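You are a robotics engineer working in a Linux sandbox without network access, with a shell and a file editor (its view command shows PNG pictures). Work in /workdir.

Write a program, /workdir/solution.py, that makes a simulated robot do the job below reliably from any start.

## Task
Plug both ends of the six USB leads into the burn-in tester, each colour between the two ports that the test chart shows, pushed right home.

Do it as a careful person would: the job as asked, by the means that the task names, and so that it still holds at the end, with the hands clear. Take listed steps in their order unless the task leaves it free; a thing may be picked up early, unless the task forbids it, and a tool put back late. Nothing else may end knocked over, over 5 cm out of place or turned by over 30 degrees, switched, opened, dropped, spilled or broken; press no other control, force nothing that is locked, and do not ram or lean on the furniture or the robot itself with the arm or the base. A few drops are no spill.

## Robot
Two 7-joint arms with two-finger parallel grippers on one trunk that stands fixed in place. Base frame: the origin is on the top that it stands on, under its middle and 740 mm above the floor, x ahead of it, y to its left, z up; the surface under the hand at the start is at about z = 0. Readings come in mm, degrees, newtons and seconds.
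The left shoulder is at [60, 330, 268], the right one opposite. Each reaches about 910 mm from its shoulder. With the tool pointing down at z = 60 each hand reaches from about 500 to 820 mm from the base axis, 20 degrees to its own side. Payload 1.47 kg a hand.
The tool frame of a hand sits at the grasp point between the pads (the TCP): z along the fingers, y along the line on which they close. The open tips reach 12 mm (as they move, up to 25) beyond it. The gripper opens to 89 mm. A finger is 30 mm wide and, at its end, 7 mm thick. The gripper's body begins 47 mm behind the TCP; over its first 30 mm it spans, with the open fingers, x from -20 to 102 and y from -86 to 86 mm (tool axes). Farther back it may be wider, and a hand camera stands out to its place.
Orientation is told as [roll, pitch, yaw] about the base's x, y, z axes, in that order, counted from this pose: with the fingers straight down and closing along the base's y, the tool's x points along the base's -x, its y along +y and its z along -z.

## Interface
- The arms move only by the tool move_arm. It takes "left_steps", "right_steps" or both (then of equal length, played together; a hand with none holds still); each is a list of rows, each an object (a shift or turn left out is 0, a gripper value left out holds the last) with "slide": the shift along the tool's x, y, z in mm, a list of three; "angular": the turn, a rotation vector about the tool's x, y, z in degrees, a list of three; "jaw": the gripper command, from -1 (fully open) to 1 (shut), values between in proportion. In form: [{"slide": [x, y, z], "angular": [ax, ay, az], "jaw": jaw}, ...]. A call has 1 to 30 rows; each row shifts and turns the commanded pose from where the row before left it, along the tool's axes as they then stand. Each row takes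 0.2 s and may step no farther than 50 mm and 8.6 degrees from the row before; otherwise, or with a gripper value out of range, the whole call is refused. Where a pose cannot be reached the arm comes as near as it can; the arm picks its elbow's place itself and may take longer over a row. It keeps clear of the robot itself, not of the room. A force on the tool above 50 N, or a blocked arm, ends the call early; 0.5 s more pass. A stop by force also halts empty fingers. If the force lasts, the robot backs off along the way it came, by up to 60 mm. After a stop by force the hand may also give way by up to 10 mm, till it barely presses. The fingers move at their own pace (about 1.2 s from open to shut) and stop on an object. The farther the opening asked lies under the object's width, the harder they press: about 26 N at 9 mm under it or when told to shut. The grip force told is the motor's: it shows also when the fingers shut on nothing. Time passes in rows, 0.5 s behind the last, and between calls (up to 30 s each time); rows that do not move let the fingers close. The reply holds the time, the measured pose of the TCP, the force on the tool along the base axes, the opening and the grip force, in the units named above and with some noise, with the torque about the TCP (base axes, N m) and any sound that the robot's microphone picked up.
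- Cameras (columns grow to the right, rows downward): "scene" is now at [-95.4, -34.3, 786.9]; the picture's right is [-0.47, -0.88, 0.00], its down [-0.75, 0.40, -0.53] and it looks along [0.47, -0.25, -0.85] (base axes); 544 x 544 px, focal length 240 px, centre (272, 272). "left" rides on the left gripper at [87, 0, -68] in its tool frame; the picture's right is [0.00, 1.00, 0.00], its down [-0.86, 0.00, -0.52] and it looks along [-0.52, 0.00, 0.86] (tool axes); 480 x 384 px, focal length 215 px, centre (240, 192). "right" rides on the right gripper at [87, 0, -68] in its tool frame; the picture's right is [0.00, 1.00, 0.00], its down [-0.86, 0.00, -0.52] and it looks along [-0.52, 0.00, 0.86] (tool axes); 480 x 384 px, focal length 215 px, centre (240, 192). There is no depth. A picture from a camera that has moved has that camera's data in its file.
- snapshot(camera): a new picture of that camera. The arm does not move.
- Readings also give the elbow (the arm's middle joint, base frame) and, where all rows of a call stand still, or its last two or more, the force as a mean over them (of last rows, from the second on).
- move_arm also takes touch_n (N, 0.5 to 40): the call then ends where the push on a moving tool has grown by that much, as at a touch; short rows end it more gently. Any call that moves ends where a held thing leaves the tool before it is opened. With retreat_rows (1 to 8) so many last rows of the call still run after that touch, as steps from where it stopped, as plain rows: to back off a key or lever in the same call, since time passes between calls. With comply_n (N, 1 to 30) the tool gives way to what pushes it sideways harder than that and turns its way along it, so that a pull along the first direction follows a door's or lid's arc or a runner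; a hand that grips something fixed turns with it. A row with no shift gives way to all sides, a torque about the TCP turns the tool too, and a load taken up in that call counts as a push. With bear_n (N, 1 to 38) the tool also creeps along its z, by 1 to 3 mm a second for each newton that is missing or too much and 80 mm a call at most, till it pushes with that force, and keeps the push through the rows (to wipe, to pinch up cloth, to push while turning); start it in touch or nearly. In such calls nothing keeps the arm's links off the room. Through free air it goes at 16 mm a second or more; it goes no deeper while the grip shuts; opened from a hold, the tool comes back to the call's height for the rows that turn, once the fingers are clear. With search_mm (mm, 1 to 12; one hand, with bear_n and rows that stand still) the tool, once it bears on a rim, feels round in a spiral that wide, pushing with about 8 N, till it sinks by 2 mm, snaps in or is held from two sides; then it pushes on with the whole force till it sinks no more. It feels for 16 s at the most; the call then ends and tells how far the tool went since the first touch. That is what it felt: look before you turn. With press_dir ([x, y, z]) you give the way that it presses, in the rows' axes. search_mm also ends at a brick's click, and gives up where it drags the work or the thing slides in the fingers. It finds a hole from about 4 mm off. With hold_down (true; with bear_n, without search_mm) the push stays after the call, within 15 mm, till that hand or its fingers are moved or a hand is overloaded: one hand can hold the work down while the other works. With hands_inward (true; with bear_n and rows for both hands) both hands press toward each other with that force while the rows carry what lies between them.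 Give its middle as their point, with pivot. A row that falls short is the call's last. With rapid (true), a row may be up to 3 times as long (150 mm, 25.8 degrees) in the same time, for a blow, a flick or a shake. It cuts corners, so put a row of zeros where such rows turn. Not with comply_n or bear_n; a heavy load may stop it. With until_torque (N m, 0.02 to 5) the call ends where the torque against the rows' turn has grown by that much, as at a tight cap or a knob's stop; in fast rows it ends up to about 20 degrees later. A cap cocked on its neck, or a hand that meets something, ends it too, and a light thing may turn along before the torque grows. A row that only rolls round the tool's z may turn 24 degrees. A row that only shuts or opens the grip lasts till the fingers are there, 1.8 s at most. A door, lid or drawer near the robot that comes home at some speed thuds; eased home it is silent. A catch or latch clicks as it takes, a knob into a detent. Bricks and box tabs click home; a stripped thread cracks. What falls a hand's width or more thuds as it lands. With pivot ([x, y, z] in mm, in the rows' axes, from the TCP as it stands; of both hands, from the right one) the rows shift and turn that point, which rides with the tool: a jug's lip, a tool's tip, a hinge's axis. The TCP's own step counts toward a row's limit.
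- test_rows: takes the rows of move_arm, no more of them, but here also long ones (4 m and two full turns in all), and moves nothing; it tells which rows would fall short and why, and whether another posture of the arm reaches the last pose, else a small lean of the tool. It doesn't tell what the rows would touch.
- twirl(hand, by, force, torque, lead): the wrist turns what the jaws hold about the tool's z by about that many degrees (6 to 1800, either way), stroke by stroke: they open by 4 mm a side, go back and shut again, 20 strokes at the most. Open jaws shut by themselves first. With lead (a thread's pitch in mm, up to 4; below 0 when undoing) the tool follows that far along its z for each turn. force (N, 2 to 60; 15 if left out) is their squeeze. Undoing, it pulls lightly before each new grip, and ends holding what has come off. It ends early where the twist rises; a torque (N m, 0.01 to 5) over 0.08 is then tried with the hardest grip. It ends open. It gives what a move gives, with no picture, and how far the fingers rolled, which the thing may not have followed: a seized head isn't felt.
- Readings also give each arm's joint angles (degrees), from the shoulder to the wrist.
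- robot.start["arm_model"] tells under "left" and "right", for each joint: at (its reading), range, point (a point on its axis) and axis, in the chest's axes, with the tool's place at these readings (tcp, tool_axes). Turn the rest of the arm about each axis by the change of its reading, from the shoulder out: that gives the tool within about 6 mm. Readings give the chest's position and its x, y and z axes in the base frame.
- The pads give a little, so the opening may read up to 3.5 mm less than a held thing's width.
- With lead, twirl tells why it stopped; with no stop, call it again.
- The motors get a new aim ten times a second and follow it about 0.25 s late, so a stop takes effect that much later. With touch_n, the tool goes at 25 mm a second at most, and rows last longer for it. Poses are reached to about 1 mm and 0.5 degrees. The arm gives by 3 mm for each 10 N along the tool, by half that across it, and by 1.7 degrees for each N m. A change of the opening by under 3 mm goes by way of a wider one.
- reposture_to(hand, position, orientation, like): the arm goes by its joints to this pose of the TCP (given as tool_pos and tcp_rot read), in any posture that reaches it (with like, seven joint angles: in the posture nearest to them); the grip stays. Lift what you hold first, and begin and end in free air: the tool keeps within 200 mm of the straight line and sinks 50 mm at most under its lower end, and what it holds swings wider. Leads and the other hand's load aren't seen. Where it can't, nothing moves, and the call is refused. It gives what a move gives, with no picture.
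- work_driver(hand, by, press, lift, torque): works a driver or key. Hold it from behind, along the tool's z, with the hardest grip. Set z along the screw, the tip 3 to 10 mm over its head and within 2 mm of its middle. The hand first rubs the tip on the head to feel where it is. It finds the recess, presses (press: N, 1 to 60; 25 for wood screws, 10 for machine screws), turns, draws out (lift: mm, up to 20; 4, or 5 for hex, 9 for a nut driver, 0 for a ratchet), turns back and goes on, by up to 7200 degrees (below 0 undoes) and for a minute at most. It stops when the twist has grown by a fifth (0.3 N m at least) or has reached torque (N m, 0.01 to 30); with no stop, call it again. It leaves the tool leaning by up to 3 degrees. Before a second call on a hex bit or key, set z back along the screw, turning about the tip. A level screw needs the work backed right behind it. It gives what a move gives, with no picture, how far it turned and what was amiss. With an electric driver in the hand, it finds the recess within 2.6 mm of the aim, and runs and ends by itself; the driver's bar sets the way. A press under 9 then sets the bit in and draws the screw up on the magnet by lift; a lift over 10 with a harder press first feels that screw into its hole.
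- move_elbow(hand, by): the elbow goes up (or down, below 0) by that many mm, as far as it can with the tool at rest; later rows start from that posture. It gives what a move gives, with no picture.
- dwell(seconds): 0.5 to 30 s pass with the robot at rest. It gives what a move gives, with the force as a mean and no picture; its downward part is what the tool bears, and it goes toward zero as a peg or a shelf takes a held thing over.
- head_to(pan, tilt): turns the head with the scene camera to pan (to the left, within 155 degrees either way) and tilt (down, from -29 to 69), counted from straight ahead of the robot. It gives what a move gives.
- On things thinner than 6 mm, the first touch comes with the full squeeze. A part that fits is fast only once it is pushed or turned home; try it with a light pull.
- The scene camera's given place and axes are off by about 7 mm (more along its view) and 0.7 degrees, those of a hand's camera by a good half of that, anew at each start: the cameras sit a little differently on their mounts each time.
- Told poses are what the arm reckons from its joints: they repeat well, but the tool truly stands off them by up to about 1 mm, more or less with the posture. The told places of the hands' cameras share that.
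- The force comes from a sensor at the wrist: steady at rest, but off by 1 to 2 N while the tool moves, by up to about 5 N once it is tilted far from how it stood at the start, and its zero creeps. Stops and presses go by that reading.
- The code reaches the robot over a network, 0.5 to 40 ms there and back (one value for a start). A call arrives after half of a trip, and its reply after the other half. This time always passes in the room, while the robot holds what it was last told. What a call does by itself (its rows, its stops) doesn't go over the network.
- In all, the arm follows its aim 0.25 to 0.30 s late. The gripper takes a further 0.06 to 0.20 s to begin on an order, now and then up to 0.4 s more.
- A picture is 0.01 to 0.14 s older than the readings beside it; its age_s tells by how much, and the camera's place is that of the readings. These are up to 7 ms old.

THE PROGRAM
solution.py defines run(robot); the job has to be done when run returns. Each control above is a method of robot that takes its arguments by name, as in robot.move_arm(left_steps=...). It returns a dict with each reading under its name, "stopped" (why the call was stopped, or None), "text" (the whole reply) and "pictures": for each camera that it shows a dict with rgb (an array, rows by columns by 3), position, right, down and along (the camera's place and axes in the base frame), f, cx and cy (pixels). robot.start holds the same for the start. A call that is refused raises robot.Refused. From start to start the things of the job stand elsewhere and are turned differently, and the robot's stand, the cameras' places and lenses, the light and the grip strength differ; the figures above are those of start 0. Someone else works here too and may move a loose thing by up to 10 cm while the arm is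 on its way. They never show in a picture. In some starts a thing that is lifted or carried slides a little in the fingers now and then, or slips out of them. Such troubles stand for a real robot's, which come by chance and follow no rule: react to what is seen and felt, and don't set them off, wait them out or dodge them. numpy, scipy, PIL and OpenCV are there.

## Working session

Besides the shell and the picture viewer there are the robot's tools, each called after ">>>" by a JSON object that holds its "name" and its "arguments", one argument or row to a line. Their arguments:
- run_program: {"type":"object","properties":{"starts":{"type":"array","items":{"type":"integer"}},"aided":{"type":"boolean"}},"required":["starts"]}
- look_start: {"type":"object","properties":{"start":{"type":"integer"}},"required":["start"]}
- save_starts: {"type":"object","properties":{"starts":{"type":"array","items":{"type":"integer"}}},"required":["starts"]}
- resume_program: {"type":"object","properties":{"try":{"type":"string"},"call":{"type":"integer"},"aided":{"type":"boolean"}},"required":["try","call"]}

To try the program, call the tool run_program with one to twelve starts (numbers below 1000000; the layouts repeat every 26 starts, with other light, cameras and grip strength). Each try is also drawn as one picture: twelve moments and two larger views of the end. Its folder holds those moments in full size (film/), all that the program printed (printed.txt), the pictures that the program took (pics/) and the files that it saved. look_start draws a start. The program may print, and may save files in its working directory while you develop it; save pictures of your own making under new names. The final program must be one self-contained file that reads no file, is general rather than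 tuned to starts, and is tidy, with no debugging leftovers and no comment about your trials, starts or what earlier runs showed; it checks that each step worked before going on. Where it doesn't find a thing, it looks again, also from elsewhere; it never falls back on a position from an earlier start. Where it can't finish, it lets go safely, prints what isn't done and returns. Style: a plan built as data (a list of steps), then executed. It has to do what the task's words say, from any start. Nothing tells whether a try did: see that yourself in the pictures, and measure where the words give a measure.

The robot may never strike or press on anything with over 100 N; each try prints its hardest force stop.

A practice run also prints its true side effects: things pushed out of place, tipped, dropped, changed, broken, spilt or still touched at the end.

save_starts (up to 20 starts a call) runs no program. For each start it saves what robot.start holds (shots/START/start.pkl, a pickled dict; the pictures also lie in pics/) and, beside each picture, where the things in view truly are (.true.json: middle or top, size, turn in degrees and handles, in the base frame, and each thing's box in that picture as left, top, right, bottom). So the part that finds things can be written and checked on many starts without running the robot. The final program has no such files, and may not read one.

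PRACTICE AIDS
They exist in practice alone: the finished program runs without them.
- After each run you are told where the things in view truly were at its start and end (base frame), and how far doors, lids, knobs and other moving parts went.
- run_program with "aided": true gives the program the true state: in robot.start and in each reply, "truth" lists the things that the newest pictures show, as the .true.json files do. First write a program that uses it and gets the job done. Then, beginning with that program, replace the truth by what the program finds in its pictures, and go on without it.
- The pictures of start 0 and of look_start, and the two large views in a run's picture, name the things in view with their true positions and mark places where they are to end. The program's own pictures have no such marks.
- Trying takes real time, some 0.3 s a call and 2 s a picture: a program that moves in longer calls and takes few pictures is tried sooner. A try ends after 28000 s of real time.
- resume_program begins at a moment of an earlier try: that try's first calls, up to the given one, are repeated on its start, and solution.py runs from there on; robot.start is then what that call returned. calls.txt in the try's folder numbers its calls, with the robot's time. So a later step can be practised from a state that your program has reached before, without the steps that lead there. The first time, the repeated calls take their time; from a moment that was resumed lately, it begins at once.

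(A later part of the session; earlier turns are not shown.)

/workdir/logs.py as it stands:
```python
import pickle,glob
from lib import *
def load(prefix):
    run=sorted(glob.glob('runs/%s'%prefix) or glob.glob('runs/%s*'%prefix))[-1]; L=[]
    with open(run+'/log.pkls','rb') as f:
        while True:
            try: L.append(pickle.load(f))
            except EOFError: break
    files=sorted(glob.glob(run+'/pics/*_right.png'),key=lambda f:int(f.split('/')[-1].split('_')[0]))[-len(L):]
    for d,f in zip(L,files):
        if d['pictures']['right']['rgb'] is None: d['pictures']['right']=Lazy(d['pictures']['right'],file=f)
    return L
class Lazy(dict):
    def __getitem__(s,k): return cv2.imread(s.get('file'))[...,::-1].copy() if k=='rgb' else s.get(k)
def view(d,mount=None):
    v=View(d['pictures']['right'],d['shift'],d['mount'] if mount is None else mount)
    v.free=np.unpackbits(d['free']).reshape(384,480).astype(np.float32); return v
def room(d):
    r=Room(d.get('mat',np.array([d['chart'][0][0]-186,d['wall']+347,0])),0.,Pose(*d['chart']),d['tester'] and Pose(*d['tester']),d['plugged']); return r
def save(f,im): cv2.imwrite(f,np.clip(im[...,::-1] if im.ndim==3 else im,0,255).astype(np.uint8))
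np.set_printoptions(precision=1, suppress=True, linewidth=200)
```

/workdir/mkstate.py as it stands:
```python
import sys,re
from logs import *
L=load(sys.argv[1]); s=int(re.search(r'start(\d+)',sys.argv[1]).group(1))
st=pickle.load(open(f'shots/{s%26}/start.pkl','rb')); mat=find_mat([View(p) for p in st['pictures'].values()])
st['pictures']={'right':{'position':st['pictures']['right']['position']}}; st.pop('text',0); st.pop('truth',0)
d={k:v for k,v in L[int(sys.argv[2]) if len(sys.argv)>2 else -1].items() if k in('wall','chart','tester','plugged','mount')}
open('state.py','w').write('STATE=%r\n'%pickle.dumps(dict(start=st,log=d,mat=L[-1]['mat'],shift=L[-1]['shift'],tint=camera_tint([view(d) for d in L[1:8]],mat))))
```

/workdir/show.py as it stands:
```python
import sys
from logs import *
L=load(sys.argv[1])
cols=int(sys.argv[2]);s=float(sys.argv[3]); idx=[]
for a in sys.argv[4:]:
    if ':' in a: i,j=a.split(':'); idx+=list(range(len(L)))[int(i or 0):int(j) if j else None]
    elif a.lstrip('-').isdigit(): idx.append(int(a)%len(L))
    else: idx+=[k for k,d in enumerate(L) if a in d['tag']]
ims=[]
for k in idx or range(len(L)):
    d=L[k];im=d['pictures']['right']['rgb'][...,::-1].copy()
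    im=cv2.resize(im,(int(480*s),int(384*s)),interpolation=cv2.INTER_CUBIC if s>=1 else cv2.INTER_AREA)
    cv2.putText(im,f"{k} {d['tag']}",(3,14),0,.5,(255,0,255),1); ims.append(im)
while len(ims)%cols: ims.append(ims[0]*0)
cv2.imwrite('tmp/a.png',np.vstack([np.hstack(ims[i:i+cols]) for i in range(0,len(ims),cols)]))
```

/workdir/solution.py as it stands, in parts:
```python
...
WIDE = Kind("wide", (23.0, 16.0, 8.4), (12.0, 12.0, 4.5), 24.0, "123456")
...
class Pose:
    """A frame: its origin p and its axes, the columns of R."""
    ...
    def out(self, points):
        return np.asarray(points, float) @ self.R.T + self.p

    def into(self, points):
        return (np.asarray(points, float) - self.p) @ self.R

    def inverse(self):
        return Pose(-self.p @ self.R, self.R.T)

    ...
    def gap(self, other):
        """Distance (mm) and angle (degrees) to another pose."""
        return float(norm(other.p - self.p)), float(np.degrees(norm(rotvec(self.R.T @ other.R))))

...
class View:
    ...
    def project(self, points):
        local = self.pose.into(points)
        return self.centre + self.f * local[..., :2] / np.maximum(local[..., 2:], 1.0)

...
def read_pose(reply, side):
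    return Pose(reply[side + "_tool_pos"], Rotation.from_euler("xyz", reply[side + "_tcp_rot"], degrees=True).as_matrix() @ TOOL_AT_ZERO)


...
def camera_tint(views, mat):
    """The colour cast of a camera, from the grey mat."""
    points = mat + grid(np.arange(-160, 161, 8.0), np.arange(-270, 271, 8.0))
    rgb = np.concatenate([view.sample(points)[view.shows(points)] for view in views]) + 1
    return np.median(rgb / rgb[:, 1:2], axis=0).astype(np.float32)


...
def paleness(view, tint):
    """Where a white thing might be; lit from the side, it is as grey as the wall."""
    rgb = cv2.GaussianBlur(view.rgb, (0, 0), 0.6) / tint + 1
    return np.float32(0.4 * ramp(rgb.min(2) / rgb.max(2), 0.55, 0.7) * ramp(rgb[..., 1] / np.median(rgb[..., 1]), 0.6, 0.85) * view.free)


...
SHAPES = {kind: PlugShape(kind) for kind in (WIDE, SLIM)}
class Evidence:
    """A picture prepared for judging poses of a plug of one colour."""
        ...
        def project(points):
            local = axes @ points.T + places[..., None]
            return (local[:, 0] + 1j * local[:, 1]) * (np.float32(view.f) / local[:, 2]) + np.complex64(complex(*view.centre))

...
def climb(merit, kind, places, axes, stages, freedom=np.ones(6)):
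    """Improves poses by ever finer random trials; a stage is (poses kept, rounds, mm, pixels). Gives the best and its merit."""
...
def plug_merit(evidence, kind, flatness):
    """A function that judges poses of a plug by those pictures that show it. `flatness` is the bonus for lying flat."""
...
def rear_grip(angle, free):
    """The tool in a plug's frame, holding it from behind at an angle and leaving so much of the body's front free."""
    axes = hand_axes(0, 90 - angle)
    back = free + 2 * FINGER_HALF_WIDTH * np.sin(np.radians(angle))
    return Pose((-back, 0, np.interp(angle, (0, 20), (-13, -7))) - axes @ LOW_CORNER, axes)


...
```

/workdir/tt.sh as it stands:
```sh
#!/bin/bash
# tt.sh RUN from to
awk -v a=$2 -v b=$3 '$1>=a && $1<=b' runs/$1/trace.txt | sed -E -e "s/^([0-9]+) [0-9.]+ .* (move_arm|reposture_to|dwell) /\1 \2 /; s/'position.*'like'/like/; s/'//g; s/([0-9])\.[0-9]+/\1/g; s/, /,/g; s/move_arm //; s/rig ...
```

```bash
cd /workdir && export OMP_NUM_THREADS=1 OPENBLAS_NUM_THREADS=1 && for c in 1087 1104 1121 1245; do ./tt.sh 046_start253 $((c-1)) $c 120; done; python show.py 046_start253 3 1.2 158 159 160 182 183 184
```

```text
1086 {R6} -> [386,-443,269] [-2,-30,168] q [-8,1,-11,108,-1,102,-6] F [-0,-1,-0] w 28   
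1087 {R1} -> [386,-443,269] [-2,-30,168] q [-8,1,-11,108,-1,102,-6] F [0,-0,-0] w 0   
1103 {R6} -> [377,-444,269] [-1,-28,162] q [-8,-3,-12,112,0,99,-2] F [-0,-0,-0] w 24   
1104 {R1} -> [377,-444,269] [-1,-28,162] q [-8,-3,-12,112,0,99,-2] F [0,-0,-0] w 0   
1120 {R6} -> [374,-446,267] [-0,-31,158] q [-8,0,-13,110,1,102,1] F [-0,-0,-0] w 24   
1121 {R1} -> [374,-446,267] [-0,-31,158] q [-8,0,-13,110,1,102,1] F [-0,-0,-0] w 0   
1244 {R6} -> [381,-431,272] [-2,-29,-149] q [-12,-6,5,117,-15,96,-34] F [-0,-0,-0] w 28   
1245 {R1} -> [381,-431,272] [-2,-29,-149] q [-12,-6,5,117,-15,96,-34] F [-0,-0,-0] w 0   
```

View /workdir/tmp/a.png

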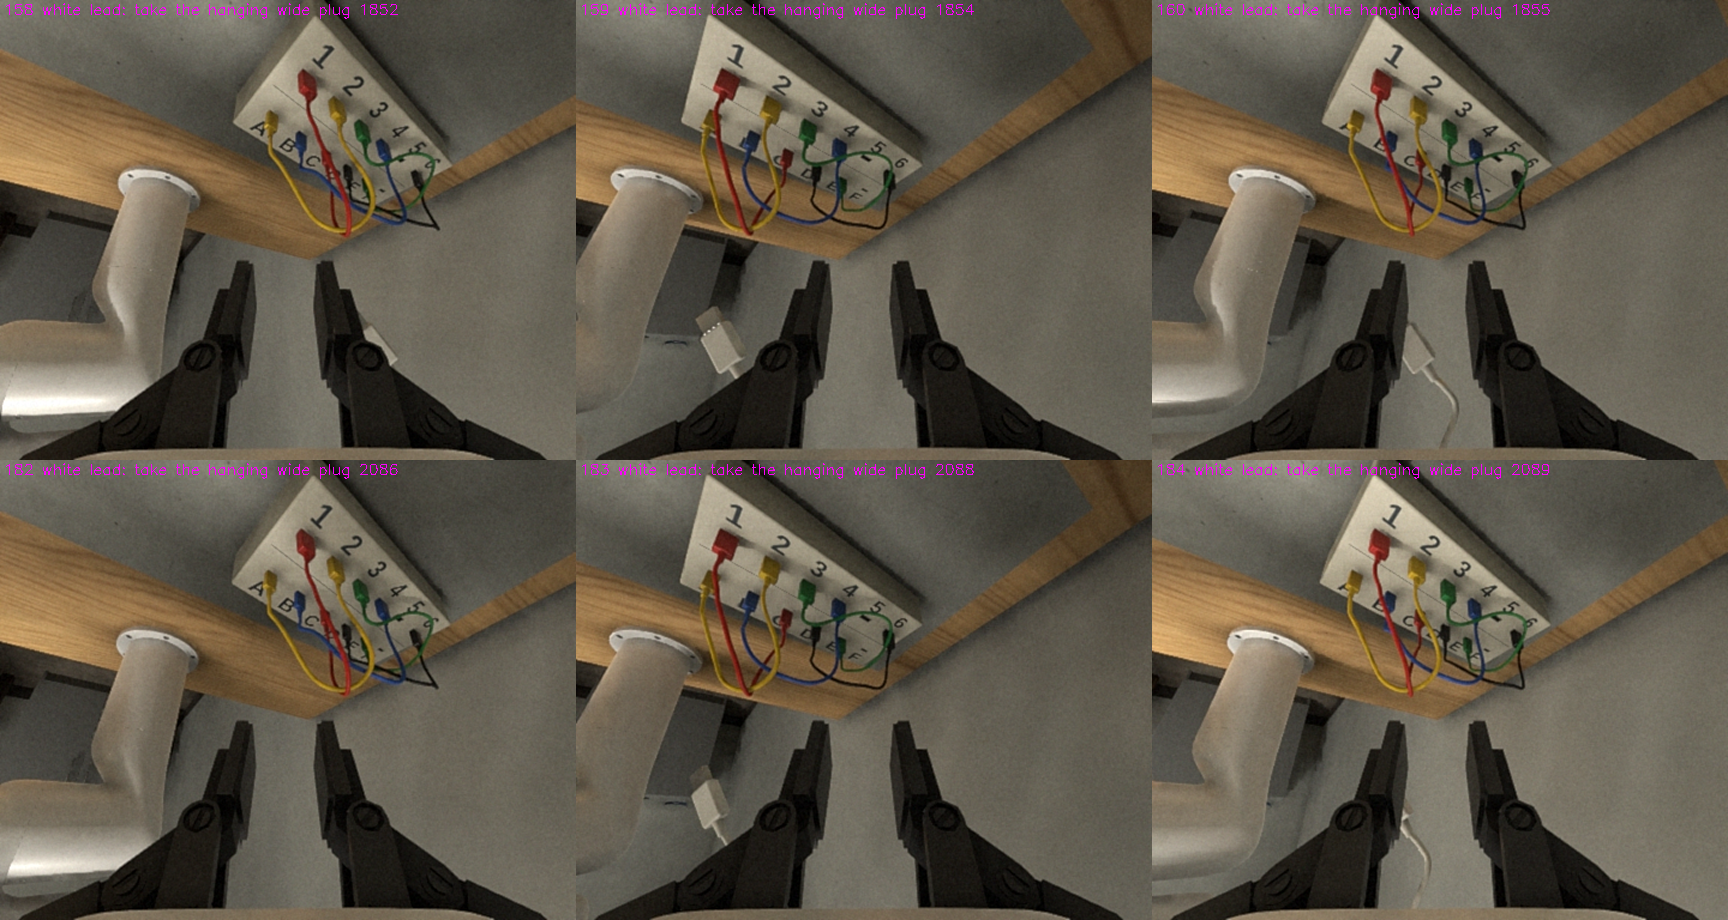

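```bash
cd /workdir && export OMP_NUM_THREADS=1 OPENBLAS_NUM_THREADS=1 && cat t_hang.py; cat logs.py; sed -n '1,75p' src/p6a_leads.py
```

```text
from logs import *
import sys,time,os,lib; lib.CON=float(os.environ.get("CON",.1))
for run in sys.argv[1:]:
    A=load(run); b=Bench.__new__(Bench); R=room(A[9]); b.tint=camera_tint([view(d) for d in A[1:8]],R.mat)
    for c in COLOURS:
        L=[d for d in A if d['tag'].startswith(c+' hang')][:2] or [d for d in A if d['tag'].startswith(c+' lead: take the hanging')][:3]
        g=[t for d in L for t in d['truth'] or [] if t['name']==c+' wide plug']
        if not g: continue
        g=g[-1]; b.room=room(L[0]); V=[view(d) for d in L]; out=[]
        for off in ((0,0,0),(7,-10,3),(-6,12,-3)):
            E=Pose(np.array(g['centre'])-5.5*Z,turn(Z,g['yaw']+90)@turn(Y,90))@Pose(off[::-1]); near=E.out(-11.5*X); t=time.time()
            P,m=b.locate_hanging(c,V,E)
            out.append('%.2f %s %d'%(m,E.R.T@(P.out(-5.5*X)-g['centre']),wrap(2*(heading(P.R[:,2])-g['yaw']-90))/2))
        print(run,c,*out,'%.1fs'%(time.time()-t))
import pickle,glob
from lib import *
def load(prefix):
    run=sorted(glob.glob('runs/%s'%prefix) or glob.glob('runs/%s*'%prefix))[-1]; L=[]
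    with open(run+'/log.pkls','rb') as f:
        while True:
            try: L.append(pickle.load(f))
            except EOFError: break
    files=sorted(glob.glob(run+'/pics/*_right.png'),key=lambda f:int(f.split('/')[-1].split('_')[0]))[-len(L):]
    for d,f in zip(L,files):
        if d['pictures']['right']['rgb'] is None: d['pictures']['right']=Lazy(d['pictures']['right'],file=f)
    return L
class Lazy(dict):
    def __getitem__(s,k): return cv2.imread(s.get('file'))[...,::-1].copy() if k=='rgb' else s.get(k)
def view(d,mount=None):
    v=View(d['pictures']['right'],d['shift'],d['mount'] if mount is None else mount)
    v.free=np.unpackbits(d['free']).reshape(384,480).astype(np.float32); return v
def room(d):
    r=Room(d.get('mat',np.array([d['chart'][0][0]-186,d['wall']+347,0])),0.,Pose(*d['chart']),d['tester'] and Pose(*d['tester']),d['plugged']); return r
def save(f,im): cv2.imwrite(f,np.clip(im[...,::-1] if im.ndim==3 else im,0,255).astype(np.uint8))
np.set_printoptions(precision=1, suppress=True, linewidth=200)
# ---------------------------------------------------------------- seeing the leads

def ramp(x, low, high):
    return np.clip((x - low) / (high - low), 0, 1)


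def camera_tint(views, mat):
    """The colour cast of a camera, from the grey mat."""
    points = mat + grid(np.arange(-160, 161, 8.0), np.arange(-270, 271, 8.0))
    rgb = np.concatenate([view.sample(points)[view.shows(points)] for view in views]) + 1
    return np.median(rgb / rgb[:, 1:2], axis=0).astype(np.float32)


def bench_pixels(view, room):
    """1 where a picture shows the bench's top, 0 where the hand, the tester, the chart or the wall is before it."""
    rays = view.ray(grid(np.arange(view.rgb.shape[1]), np.arange(view.rgb.shape[0]))[..., :2]).astype(np.float32)
    hidden = (rays[..., 2] > -0.1) | (view.pose.p[1] - rays[..., 1] * view.pose.p[2] / np.minimum(rays[..., 2], -0.1) < room.wall_y + 8)
    for pose, low, high in ((room.tester, (-121.5, -61.5, -50), (121.5, 61.5, 1)), (room.chart, (-213, -4, -3), (213, 310, 1))):
        origin, local = pose.into(view.pose.p), rays @ pose.R + 1e-9
        a, b = (low - origin) / local, (high - origin) / local
        hidden |= np.maximum(np.minimum(a, b).max(2), 0) < np.maximum(a, b).min(2)
    return view.free * ~hidden


def likeness(view, colour, tint, size):
    """How much each pixel looks like a lead of that colour, 0 to 1; `size` pixels is about a plug's length."""
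    rgb = cv2.GaussianBlur(view.rgb, (0, 0), 0.6)
    rgb = rgb / (1 + (tint - 1) * ramp(rgb.min(2, keepdims=True), 250, 215))
    r, g, b = np.moveaxis(rgb / (rgb.max(2, keepdims=True) + 8), -1, 0)
    if colour == "red":
        like = ramp(r - g - 0.7 * np.abs(g - b), 0.14, 0.42)
    elif colour == "yellow":
        like = ramp(np.minimum(g - b - 1.3 * (r - g), 2 * (r - g) + 0.3), 0.04, 0.26) * ramp(r - b, 0.15, 0.35)
    elif colour == "green":
        like = ramp(g - np.maximum(r, b) - 0.4 * np.maximum(b - r, 0), 0.06, 0.24)
    elif colour == "blue":
        like = ramp(b - np.maximum(r, g), 0.03, 0.3)
    else:
        light, square = rgb[..., 1] + 4, np.ones((int(size), int(size)))
        wipe, stricter = (cv2.MORPH_OPEN, np.maximum) if colour == "white" else (cv2.MORPH_CLOSE, np.minimum)
        filled = light[tuple(ndimage.distance_transform_edt(view.bench == 0, None, False, True))]
        usual = cv2.medianBlur(np.minimum(filled, 255).astype(np.uint8), 2 * int(size) + 1) + 0.5
        ground = np.where(view.bench > 0, stricter(usual, cv2.morphologyEx(filled, wipe, square)), cv2.morphologyEx(light, wipe, square))
        tinted = np.maximum.reduce([r - b, 2 * (b - r), 2 * (g - r), 1.5 * (r - g)])
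        like = ramp(tinted, 0.45, 0.22) * ramp(light / ground, *((1.08, 1.4) if colour == "white" else (0.9, 0.62)))
    return (like * view.free).astype(np.float32)


def paleness(view, tint):
    """Where a white thing might be; lit from the side, it is as grey as the wall."""
    rgb = cv2.GaussianBlur(view.rgb, (0, 0), 0.6) / tint + 1
    return np.float32(0.4 * ramp(rgb.min(2) / rgb.max(2), 0.55, 0.7) * ramp(rgb[..., 1] / np.median(rgb[..., 1]), 0.6, 0.85) * view.free)


LEAD_POINTS = 69    # about 4 mm apart
END = {SLIM: 0, WIDE: LEAD_POINTS - 1}


@dataclass
class Lead:
    """A loose lead as it lies."""
    path: np.ndarray     # from the middle of the slim plug's body to that of the wide one's
    shown: np.ndarray    # how well its colour shows along the path

    def plug(self, kind):
        """A plug's rough pose."""
        path = self.path if kind is SLIM else self.path[::-1]
        return Pose(path[0], turn(Z, heading(path[0] - path[6]))) @ Pose(kind.body[0] / 2 * X)

    def discs(self):
        """Rows of centre and radius of discs that cover it."""
        rows = [np.c_[self.path, np.full(LEAD_POINTS, CABLE_RADIUS)]]
        for kind in (SLIM, WIDE):
            radius = kind.body[1] / 2
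            rows += [[np.r_[self.plug(kind).out(x * X), radius]] for x in np.linspace(4 - kind.body[0], kind.shell[0] - 5, 5)]
```

```bash
cd /workdir && export OMP_NUM_THREADS=1 OPENBLAS_NUM_THREADS=1; cp -r src tmp/src_046; python - <<'E'
import glob,re,collections,numpy as np
S=collections.defaultdict(list)
for f in glob.glob('runs/04[2-6]_*/notes.txt'):
    for l in open(f):
        w=l.split()
        if len(w)>2 and w[1]=='hang':
            off=np.fromstring(re.findall(r'\[([^\]]*)\]',l)[-1],sep=' '); S[w[0]].append((float(w[2]),*off,int(w[-1])))
            if abs(off[0])>10 or abs(off[1])>24 or abs(off[2])>20: print(f[5:17],l.strip())
for c,v in S.items(): print(c,len(v),np.percentile(np.array(v)[:,0],[0,5,15,50,95]).round(2))
E
cat > t_kink.py <<'E'
from logs import *
import time
from solution import *
A=load('046_start253'); R=room(A[9]); tint=camera_tint([view(d) for d in A[1:8]],R.mat); ims=[]
for I in ((158,159,160),(161,162,163),(182,183,184)):
    V=[view(A[i]) for i in I]; tool=read_pose(A[I[-1]]['reply'],'right'); E=tool@rear_grip(30,2.5).inverse()@Pose((0,0,-35))
    ev=[Evidence(v,paleness(v,tint),.1) for v in V]; fits=plug_merit(ev,WIDE,0.); t=time.time()
    rng=np.random.default_rng(0); N=60000
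    places=E.p+rng.uniform((-50,-50,-5),(50,50,70),(N,3)); axes=Rotation.from_rotvec(rng.normal(size=(N,3))*(.4,.4,0)).as_matrix()@Rotation.from_rotvec(rng.uniform(-1.6,1.6,(N,1))*Z).as_matrix()@E.R
    P,m=climb(fits,WIDE,places,axes,((60,6,2.5,3.),(16,12,1.4,1.7),(6,18,.8,1.)))
    print(round(m,2),E.into(P.p),E.R.T@P.R[:,0],E.gap(P)[1],time.time()-t)
    for v in V:
        im=cv2.resize(v.rgb[200:,60:420],None,fx=1.6,fy=1.6,interpolation=cv2.INTER_CUBIC)*1.3
        for p in v.project(P.out(SHAPES[WIDE].points)): cv2.circle(im,tuple(np.int32((p+.5-(60,200))*1.6)),0,(255,0,0),1)
        ims.append(im)
save('tmp/a.png',np.vstack([np.hstack(ims[i:i+3]) for i in (0,3,6)]))
E
python t_kink.py
```

```text
042_start178 red hang 0.45 [-2.3  1.1  0.4] t3 [-25. -14.   3.] 28
042_start175 red hang 0.29 [-1.8 -0.3 -0.6] t20 [-23.  -1.  -1.] 50
042_start175 red hang 0.28 [-1.5  0.1 -0.7] t21 [-22.  -3.  -6.] 49
046_start253 white hang 0.29 None [-13.  18.   5.] 46
046_start253 white hang 0.26 None [-13.  22.  -1.] 52
046_start253 white hang 0.27 None [-12.  24.  -5.] 55
046_start253 white hang 0.19 None [-12.  24.  -4.] 8
046_start253 white hang 0.3 None [-17.  19.   1.] 6
042_start170 black hang 0.44 [ 1.  -1.  -0.1] t10 [-24. -10.   2.] 53
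046_start249 red hang 0.47 None [ -3.  -7. -25.] 59
045_start227 red hang 0.56 [-2.2  0.6  0.2] t5 [-12. -22.  -3.] 47
045_start217 black hang 0.47 [-3.9 -1.1  7. ] t5 [-21.  19.  -7.] 19
045_start217 black hang 0.42 None [-22.  15.  -1.] 52
045_start217 black hang 0.44 [-1.7 -0.7  0.5] t5 [-21.  14.  -4.] 7
045_start217 black hang 0.43 None [-21.  14.  -6.] 46
045_start217 black hang 0.46 None [-21.  14.  -7.] 43
045_start217 black hang 0.33 [-3.1  0.1 -0.1] t5 [-20.  12.  -2.] 45
black 42 [0.33 0.43 0.47 0.59 0.65]
white 64 [0.19 0.23 0.34 0.4  0.44]
yellow 39 [0.38 0.43 0.45 0.49 0.55]
blue 36 [0.49 0.51 0.51 0.55 0.61]
green 36 [0.49 0.5  0.53 0.56 0.63]
red 38 [0.28 0.33 0.47 0.56 0.64]Traceback (most recent call last):
  File "/workdir/t_kink.py", line 10, in <module>
    P,m=climb(fits,WIDE,places,axes,((60,6,2.5,3.),(16,12,1.4,1.7),(6,18,.8,1.)))
        ~~~~~^^^^^^^^^^^^^^^^^^^^^^^^^^^^^^^^^^^^^^^^^^^^^^^^^^^^^^^^^^^^^^^^^^^^
  File "/workdir/solution.py", line 1342, in climb
    centres, merits = places - axes[..., 0] * middle, merit(places, axes, stages[0][3])
                                                      ~~~~~^^^^^^^^^^^^^^^^^^^^^^^^^^^^
  File "/workdir/solution.py", line 1372, in merit
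    return np.average([item.score(SHAPES[kind], places, axes, reach) for item in showing], 0, shares) \
                       ~~~~~~~~~~^^^^^^^^^^^^^^^^^^^^^^^^^^^^^^^^^^^
  File "/workdir/solution.py", line 1312, in score
    step = read(self.images[reach], pixels - reach * outward) - read(self.images[reach], pixels + reach * outward)
           ~~~~^^^^^^^^^^^^^^^^^^^^^^^^^^^^^^^^^^^^^^^^^^^^^^
  File "/workdir/solution.py", line 1300, in read
    return cv2.remap(image, np.ascontiguousarray(pixels, np.complex64).view(np.float32).reshape(*pixels.shape, 2), None, cv2.INTER_LINEAR)
           ~~~~~~~~~^^^^^^^^^^^^^^^^^^^^^^^^^^^^^^^^^^^^^^^^^^^^^^^^^^^^^^^^^^^^^^^^^^^^^^^^^^^^^^^^^^^^^^^^^^^^^^^^^^^^^^^^^^^^^^^^^^^^^^
cv2.error: OpenCV(4.12.0) /io/opencv/modules/imgproc/src/imgwarp.cpp:1713: error: (-215:Assertion failed) dst.cols < SHRT_MAX && dst.rows < SHRT_MAX && src.cols < SHRT_MAX && src.rows < SHRT_MAX in function 'remap'
```

View /workdir/tmp/a.png

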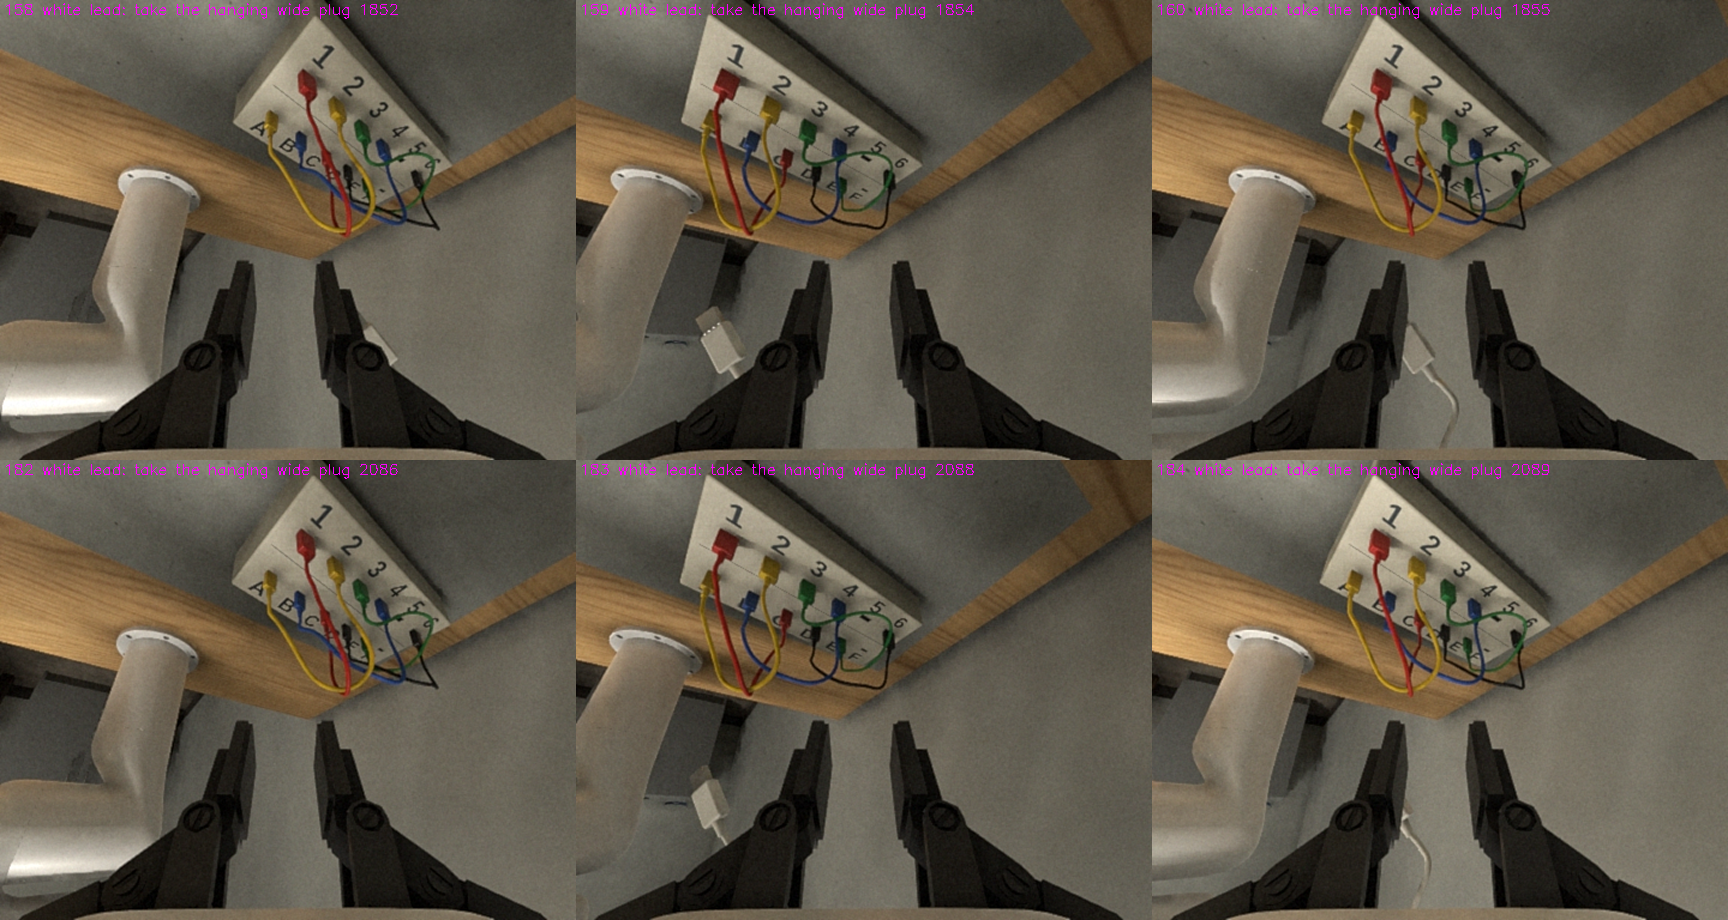

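```bash
cd /workdir && export OMP_NUM_THREADS=1 OPENBLAS_NUM_THREADS=1 && sed -i 's/N=60000/N=30000/' t_kink.py && python t_kink.py
```

```text
0.5 [-22.7  23.6  -3.9] [0.8 0.6 0.1] 39.7596517268387 1.1272897720336914
0.53 [-23.9  25.1  -2.3] [0.7 0.7 0.1] 47.28468482788276 1.0091373920440674
0.56 [-21.3  33.4  -8.8] [ 0.8  0.6 -0.1] 44.18026872905789 1.0323493480682373
```

View /workdir/tmp/a.png

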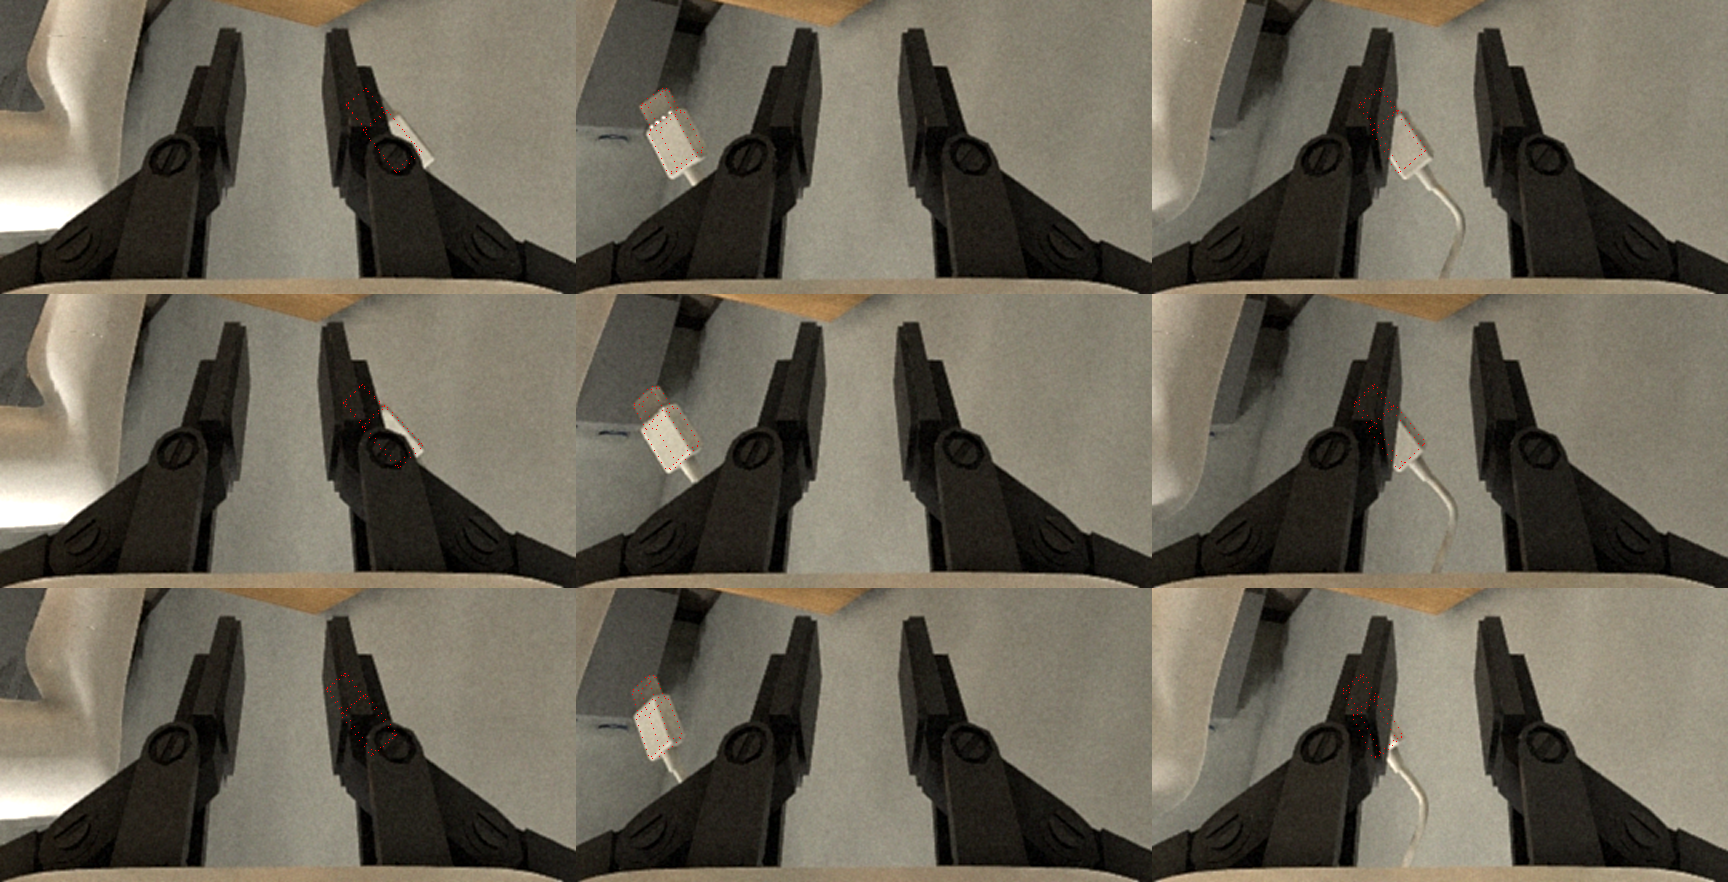

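```bash
cd /workdir && cat ed.py && cat src/p8a_tester.py && grep -n "drawn_in\|keep_clear\|draw_in" src/*.py | cut -c1-60 | grep -v p3_arm; cat t_mock.py
```

```text
import glob
def sub(name,*pairs):
    f,=glob.glob('/workdir/src/%s*.py'%name) if '.' not in name else ['/workdir/'+name]; s=open(f).read()
    for a,b in zip(pairs[::2],pairs[1::2]):
        if isinstance(a,tuple): i=s.index(a[0]); j=s.index(a[1],i) if a[1] else len(s); s=s[:i]+b+s[j:]
        else:
            assert s.count(a)==1,(name,s.count(a),a[:60]); s=s.replace(a,b)
    open(f,'w').write(s)
# ---------------------------------------------------------------- moving the tester
# It is too wide for a gripper, so the two shut hands squeeze its ends between them. To get it off a lead, the trailing
# hand raises its end a little while the other end slides. Pairs of values are for the left hand and the right one.

END_RISE = 14.0


def plug_gap(bench, tester):
    """How far the loose plugs stay from the tester's outline."""
    return min([Lead(lead.path[[0, -1]], None).gap_to(tester) for lead in bench.leads.values()], default=99)


def passes_plugs(bench, goal):
    start = bench.room.tester
    return min(plug_gap(bench, start.part_way(goal, part)) for part in (0.25, 0.5, 0.75)) < min(plug_gap(bench, start), 12) - 3


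def raised_ends(bench, goal):
    start = bench.room.tester
    on_leads = any(lead.gap_to(start.part_way(goal, part)) < 5 for lead in bench.leads.values() for part in (0, 0.5, 1))
    return (start.into(goal.p)[0] * np.array([1, -1]) > 10) & on_leads | passes_plugs(bench, goal)


def end_grips(tester, ends, slants, gap):
    """The hands' poses beside the tester. A hand that raises an end stays below the top even if it slips."""
    *tilts, lean = slants
    depths = np.where(ends, END_RISE + 7, (34, 36 + lean / 4))
    halves = TESTER_SIZE[0] / 2 + gap + 5 * (np.array(tilts) < 17)    # upright, a finger touches with its thicker part
    aside = 50 * np.sin(np.radians(lean))    # keeps the finger's link between the rows of plugs
    left = tester @ Pose((-halves[0], 0, -depths[0]), turn(Y, -tilts[0]) @ hand_axes(90)) @ Pose((0, -6, -FINGER_REACH))
    right = tester @ Pose((halves[1], aside, -depths[1]), turn(Y, tilts[1]) @ hand_axes(90, lean)) @ Pose((0, 6, -FINGER_REACH))
    return left @ LeftHand.GRIP.inverse(), right


def slide_ways(bench, goal):
    """The approaches for taking the tester to a pose; the detail is the hands' slants."""
    left, before, ends = bench.left, bench.room, raised_ends(bench, goal)
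    for right_tilt, left_tilt, lean in product((20, 4), sorted((20, 27, 42, 4), key=bench.balked_tilts.count), (-15, 0, -30)):
        slants = left_tilt, right_tilt, lean
        lefts, rights = zip(*(end_grips(tester, ends, slants, 14) for tester in (before.tester, goal)))
        bent = min(np.degrees(left.posture(pose)[3]) for pose in lefts) > 62
        if bent and before.takes_hand(lefts[0] @ left.GRIP, 0) and replace(before, tester=goal).takes_hand(lefts[1] @ left.GRIP, 0):
            yield Approach(rights[0].shifted(220 * Z), [
                ([rights[0]], before),
                ([rights[0]], replace(before, other_arm=left.shape(*left.way_down(lefts[0])))),
                ([rights[1]], replace(before, tester=None)),
                ([rights[1]], replace(before, tester=goal, other_arm=left.shape(*left.way_down(lefts[1])))),
                ([rights[1].shifted(220 * Z)], replace(before, tester=goal))], slants)


class Squeeze:
    """Both hands at the tester's ends."""

    GIVE = np.array([0.75, 0.2])    # mm for each newton that a hand lifts

    def __init__(self, bench):
        self.arm, self.left, self.along = bench.arm, bench.left, bench.room.tester.R[:, 0]
        self.start, self.unloaded = self.places, np.array([self.left.force, self.arm.force])

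    @property
    def places(self):
        return np.array([self.arm.reply[side + "_tool_pos"] for side in ("left", "right")])

    @property
    def moved(self):
        return self.places - self.start

    @property
    def forces(self):
        return np.array([self.left.force, self.arm.force]) - self.unloaded

    def _move(self, rows, **options):
        steps = {side + "_steps": [{"slide": (row[i] @ read_pose(self.arm.reply, side).R).tolist()} for row in rows]
                 for i, side in enumerate(("left", "right"))}
        return self.arm.note(self.arm.robot.move_arm(**steps, **options))

    def _bear(self, rows, newtons):
        stopped = self._move(rows, bear_n=newtons, hands_inward=True)
        NOTE(' ', (self.moved @ self.along).round(), self.moved[:, 2].round(), -self.forces[:, 2].round(), (self.forces @ self.along).round(), '%.1f' % self.left.aim.gap(self.left.pose)[1], PEEK(self.arm), (stopped or '')[:60])
        if stopped:
            raise FellShort(f"the hands were stopped ({stopped})")

    def lift_to(self, heights, loads):
        """The shifts after which the hands stand so high and carry so much."""
        return np.outer(heights - self.moved[:, 2] + self.GIVE * (loads + self.forces[:, 2]), Z)

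    def take_hold(self, newtons):
        self._bear([np.outer((newtons / 40, 0), Z)] * 12, newtons)    # the left hand sags as it pushes
        self.start = self.places - self.moved.mean(0) * (1, 1, 0)

    def slide(self, shift, ends, newtons):
        """Goes in short strokes, setting the hands' heights right in each. A hand can raise its end only once it pushes."""
        heights, loads = END_RISE * ends, np.where(ends, 11, 4)
        self._bear([np.tile(2.5 * unit(shift), (2, 1))] * 2 + [self.lift_to(heights, loads) / 12 + 0.3 * unit(shift)] * 12, newtons + 2)
        for _ in range(6 + int(norm(shift) / 20)):
            rest = (shift - self.moved) * (1, 1, 0)
            closed = (rest[1] - rest[0]) @ self.along
            rest += np.outer((0.5, -0.5), closed * self.along)
            if closed > 8:
                raise Trouble("the hands lost the tester")
            if norm(rest.mean(0)) < 4:
                break
            self._bear([(rest * min(1, 26 / norm(rest).max()) + self.lift_to(heights, loads)) / 8] * 8, newtons)
        self._bear([self.lift_to(0.25 * heights, 2) / 10] * 10, newtons)

    def let_go(self):
        """Draws the hands apart till neither bears on anything."""
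        push = np.abs(self.forces @ self.along).mean()
        self._move([push / 4 * np.array([-0.5 * self.along - 0.2 * Z, 0.3 * self.along])] * 4)
        for _ in range(4):
            pressing = np.abs(self.forces @ self.along).max() > 3
            self._move([np.outer((-3, 3), self.along)] * 2)
            if not pressing:
                break
        self.arm.aim, self.left.aim = self.arm.pose, self.left.pose


def slide_tester(bench, goal, ends, slants):
    """With the hands beside the tester: takes it to the goal and lets go. Where an arm is overtaxed, it squeezes less."""
    for newtons in (22, 20, 18, 16):
        start, grips = bench.room.tester, end_grips(bench.room.tester, ends, slants, 5)
        bench.left.move_with_right(grips[0], [grips[1]] * 3, 5)
        squeeze = Squeeze(bench)
        try:
            squeeze.take_hold(newtons)
            return squeeze.slide((goal.p - start.p) * (1, 1, 0), ends, newtons)
        except FellShort:
            continue
        finally:
            bench.room.tester = start.shifted(squeeze.moved.mean(0) * (1, 1, 0))
            squeeze.let_go()


def move_tester(bench, goal):
    """Takes the tester to a pose that is turned as its present one, and measures where it came to stand."""
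    arm, left, start, ends = bench.arm, bench.left, bench.room.tester, raised_ends(bench, goal)
    arm.grip(0)
    slants = arm.enter(slide_ways(bench, goal))
    beside = end_grips(start, ends, slants, 14)
    arm.move(beside[1].shifted(45 * Z))
    if arm.move(beside[1], mm=5, touch=6):
        raise Trouble("the hand met something beside the tester")
    bench.stirred = set(bench.loose)
    NOTE('slide', (goal.p - start.p).round(), ends, slants)
    try:
        left.come_down(beside[0])
        slide_tester(bench, goal, ends, slants)
        bench.balked_tilts = []
    except FellShort:
        bench.balked_tilts.append(slants[0])
        raise
    finally:
        left.park()
    arm.shift(220 * Z)
    bench.check_tester()
    NOTE('slid', goal.into(bench.room.tester.p), round(goal.gap(bench.room.tester)[1]))


def put_tester_back(bench):
    for _ in range(4):
        tester = bench.room.tester
        if bench.home.gap(tester)[0] < 25:
            return
        goals = [tester.shifted(part * (bench.home.p - tester.p)) for part in (1, 0.85, 0.5)]
        move_tester(bench, next((goal for goal in goals if bench.arm.could_enter(slide_ways(bench, goal), bench.room, 0, 2.5)), goals[0]))
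    raise Trouble("the tester is not back in its place")


src/p8c_plugging.py:289:        arm.keep_clear(left.shape(le
src/p8c_plugging.py:316:            arm.keep_clear(left.shap
src/p8c_plugging.py:404:        arm.keep_clear(left.shape(le
src/p8c_plugging.py:441:        left.draw_in(0)
src/p8c_plugging.py:442:        self.arm.keep_clear(left.sha
import sys,os,io,contextlib,traceback,time,pickle
import solution as S, numpy as np, mock
def one(n):
    D=pickle.load(open('tmp/layout%d.pkl'%n,'rb')); tester=S.Pose(*D['tester']); chart=S.Pose(*D['chart']); B=[]
    R=mock.Mock(S,pickle.load(open('shots/%d/start.pkl'%n,'rb')))
    init=S.Bench.__init__; S.Bench.__init__=lambda b,r:(init(b,r),B.append(b),b.leads.update({c:S.Lead(*p) for c,p in D['paths'].items()}))[0]
    S.search_tester=lambda *a:(B[0].room.tester or tester,1); S.fit_tester=lambda v,t,m=None,f=None:(t,m,99); S.find_chart=lambda *a:(chart,1); fm=S.find_mat; S.find_mat=lambda v:B[0].mat if B else fm(v); S.camera_tint=lambda *a:np.ones(3)
    S.read_chart=lambda *a:{(c,k):k.labels.index(l) for k,ls in ((S.WIDE,'123456'),(S.SLIM,'CAEBFD')) for c,l in zip(S.COLOURS,ls)}
    S.find_leads=lambda *a:dict(B[0].leads); S.bench_pixels=lambda *a:0; S.Arm.look=S._look; S.NOTE=lambda *a:0
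    S.match_marks=lambda *a:(np.zeros((0,3)),np.zeros((0,2)))
    S.Bench.locate_slim=lambda b,c:b.leads[c].plug(S.SLIM); S.Bench.locate_hanging=lambda b,c,v,e:(e,1)
    R.held=lambda h:0 if 'tester' in S.TAG[0] else 7 if h=='left' else 16 if 'wide' in S.TAG[0] or 'unplug' in S.TAG[0] else 12.3
    def wrap(o,name,f):
        g=getattr(o,name)
        def h(*a,**k): r=g(*a,**k); f(r,*a); return r
        setattr(o,name,h)
    def entered(r,*a):
        t=S.TAG[0]; c=t[:3]
        if 'reach' in t: g,sh,op,af=r; print(c+':drag(i%d,tilt%d,%d,%d)'%(S.norm(B[0].leads[t.split()[0]].path-g.out((0,0,25))).argmin(),np.degrees(np.arccos(-g.R[2,2]*.99999)),*sh[:2]),end=' ')
        elif 'slim plug back' in t and not os.environ.get('A'): print(c,end=' ')
        elif 'slim plug back' in t: print(c+':a%d%s'%(round(-np.degrees(np.arcsin(r.R[2,2]))),'' if r.R[2,0]<0 else 'F'),end=' ')
    wrap(S.Arm,'enter',entered); S.NOTE=lambda *a:a[0]=='slide' and print(S.TAG[0][:3]+':%s(%d,%d)%s'%('TILT' if a[2].any() else 'SLIDE',*a[1][:2],'/'.join(map(str,a[3]))),end=' ')
    S.MOST_SETBACKS=int(os.environ.get('MS',2)); wrap(S.Plugging,'note_setback',lambda r,w,t:setattr(w,'setbacks',w.setbacks+2))
    if os.environ.get("INJ"):
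        S.MOST_SETBACKS=27; name=os.environ["INJ"]; g=getattr(S.Plugging,name); cnt=[0]
        def bad(w,*a):
            cnt[0]+=1
            if cnt[0]<14 and cnt[0]%int(os.environ.get('K',2)) and (not a or a[0].name==os.environ.get('KIND','slim')): raise S.Trouble('injected')
            return g(w,*a)
        setattr(S.Plugging,name,bad); wrap(S.Plugging,'lay_down',lambda r,w:w.bench.leads.update({w.colour:S.Lead(*D['paths'][w.colour])}))
    if os.environ.get("WHY"): import why; why.hook(S,os.environ["WHY"])
    o=io.StringIO(); t=time.time(); os.makedirs('/tmp/m%d'%n,exist_ok=True); os.chdir('/tmp/m%d'%n); open('trace.txt','w')
    with contextlib.redirect_stdout(o):
        try: S.run(R)
        except Exception: print("CRASH",S.TAG[0],traceback.format_exc()[-int(os.environ.get("TB",300)):])
    return '%d [cpu %.0f t %.0f gap %.0f] '%(n,time.time()-t,R.t,R.gap)+o.getvalue().strip()
from multiprocessing import Pool
for o in Pool(2,maxtasksperchild=1).imap(one,[int(a) for a in sys.argv[1:]] or [n for n in range(26) if n!=17]): print(o,flush=True)
```

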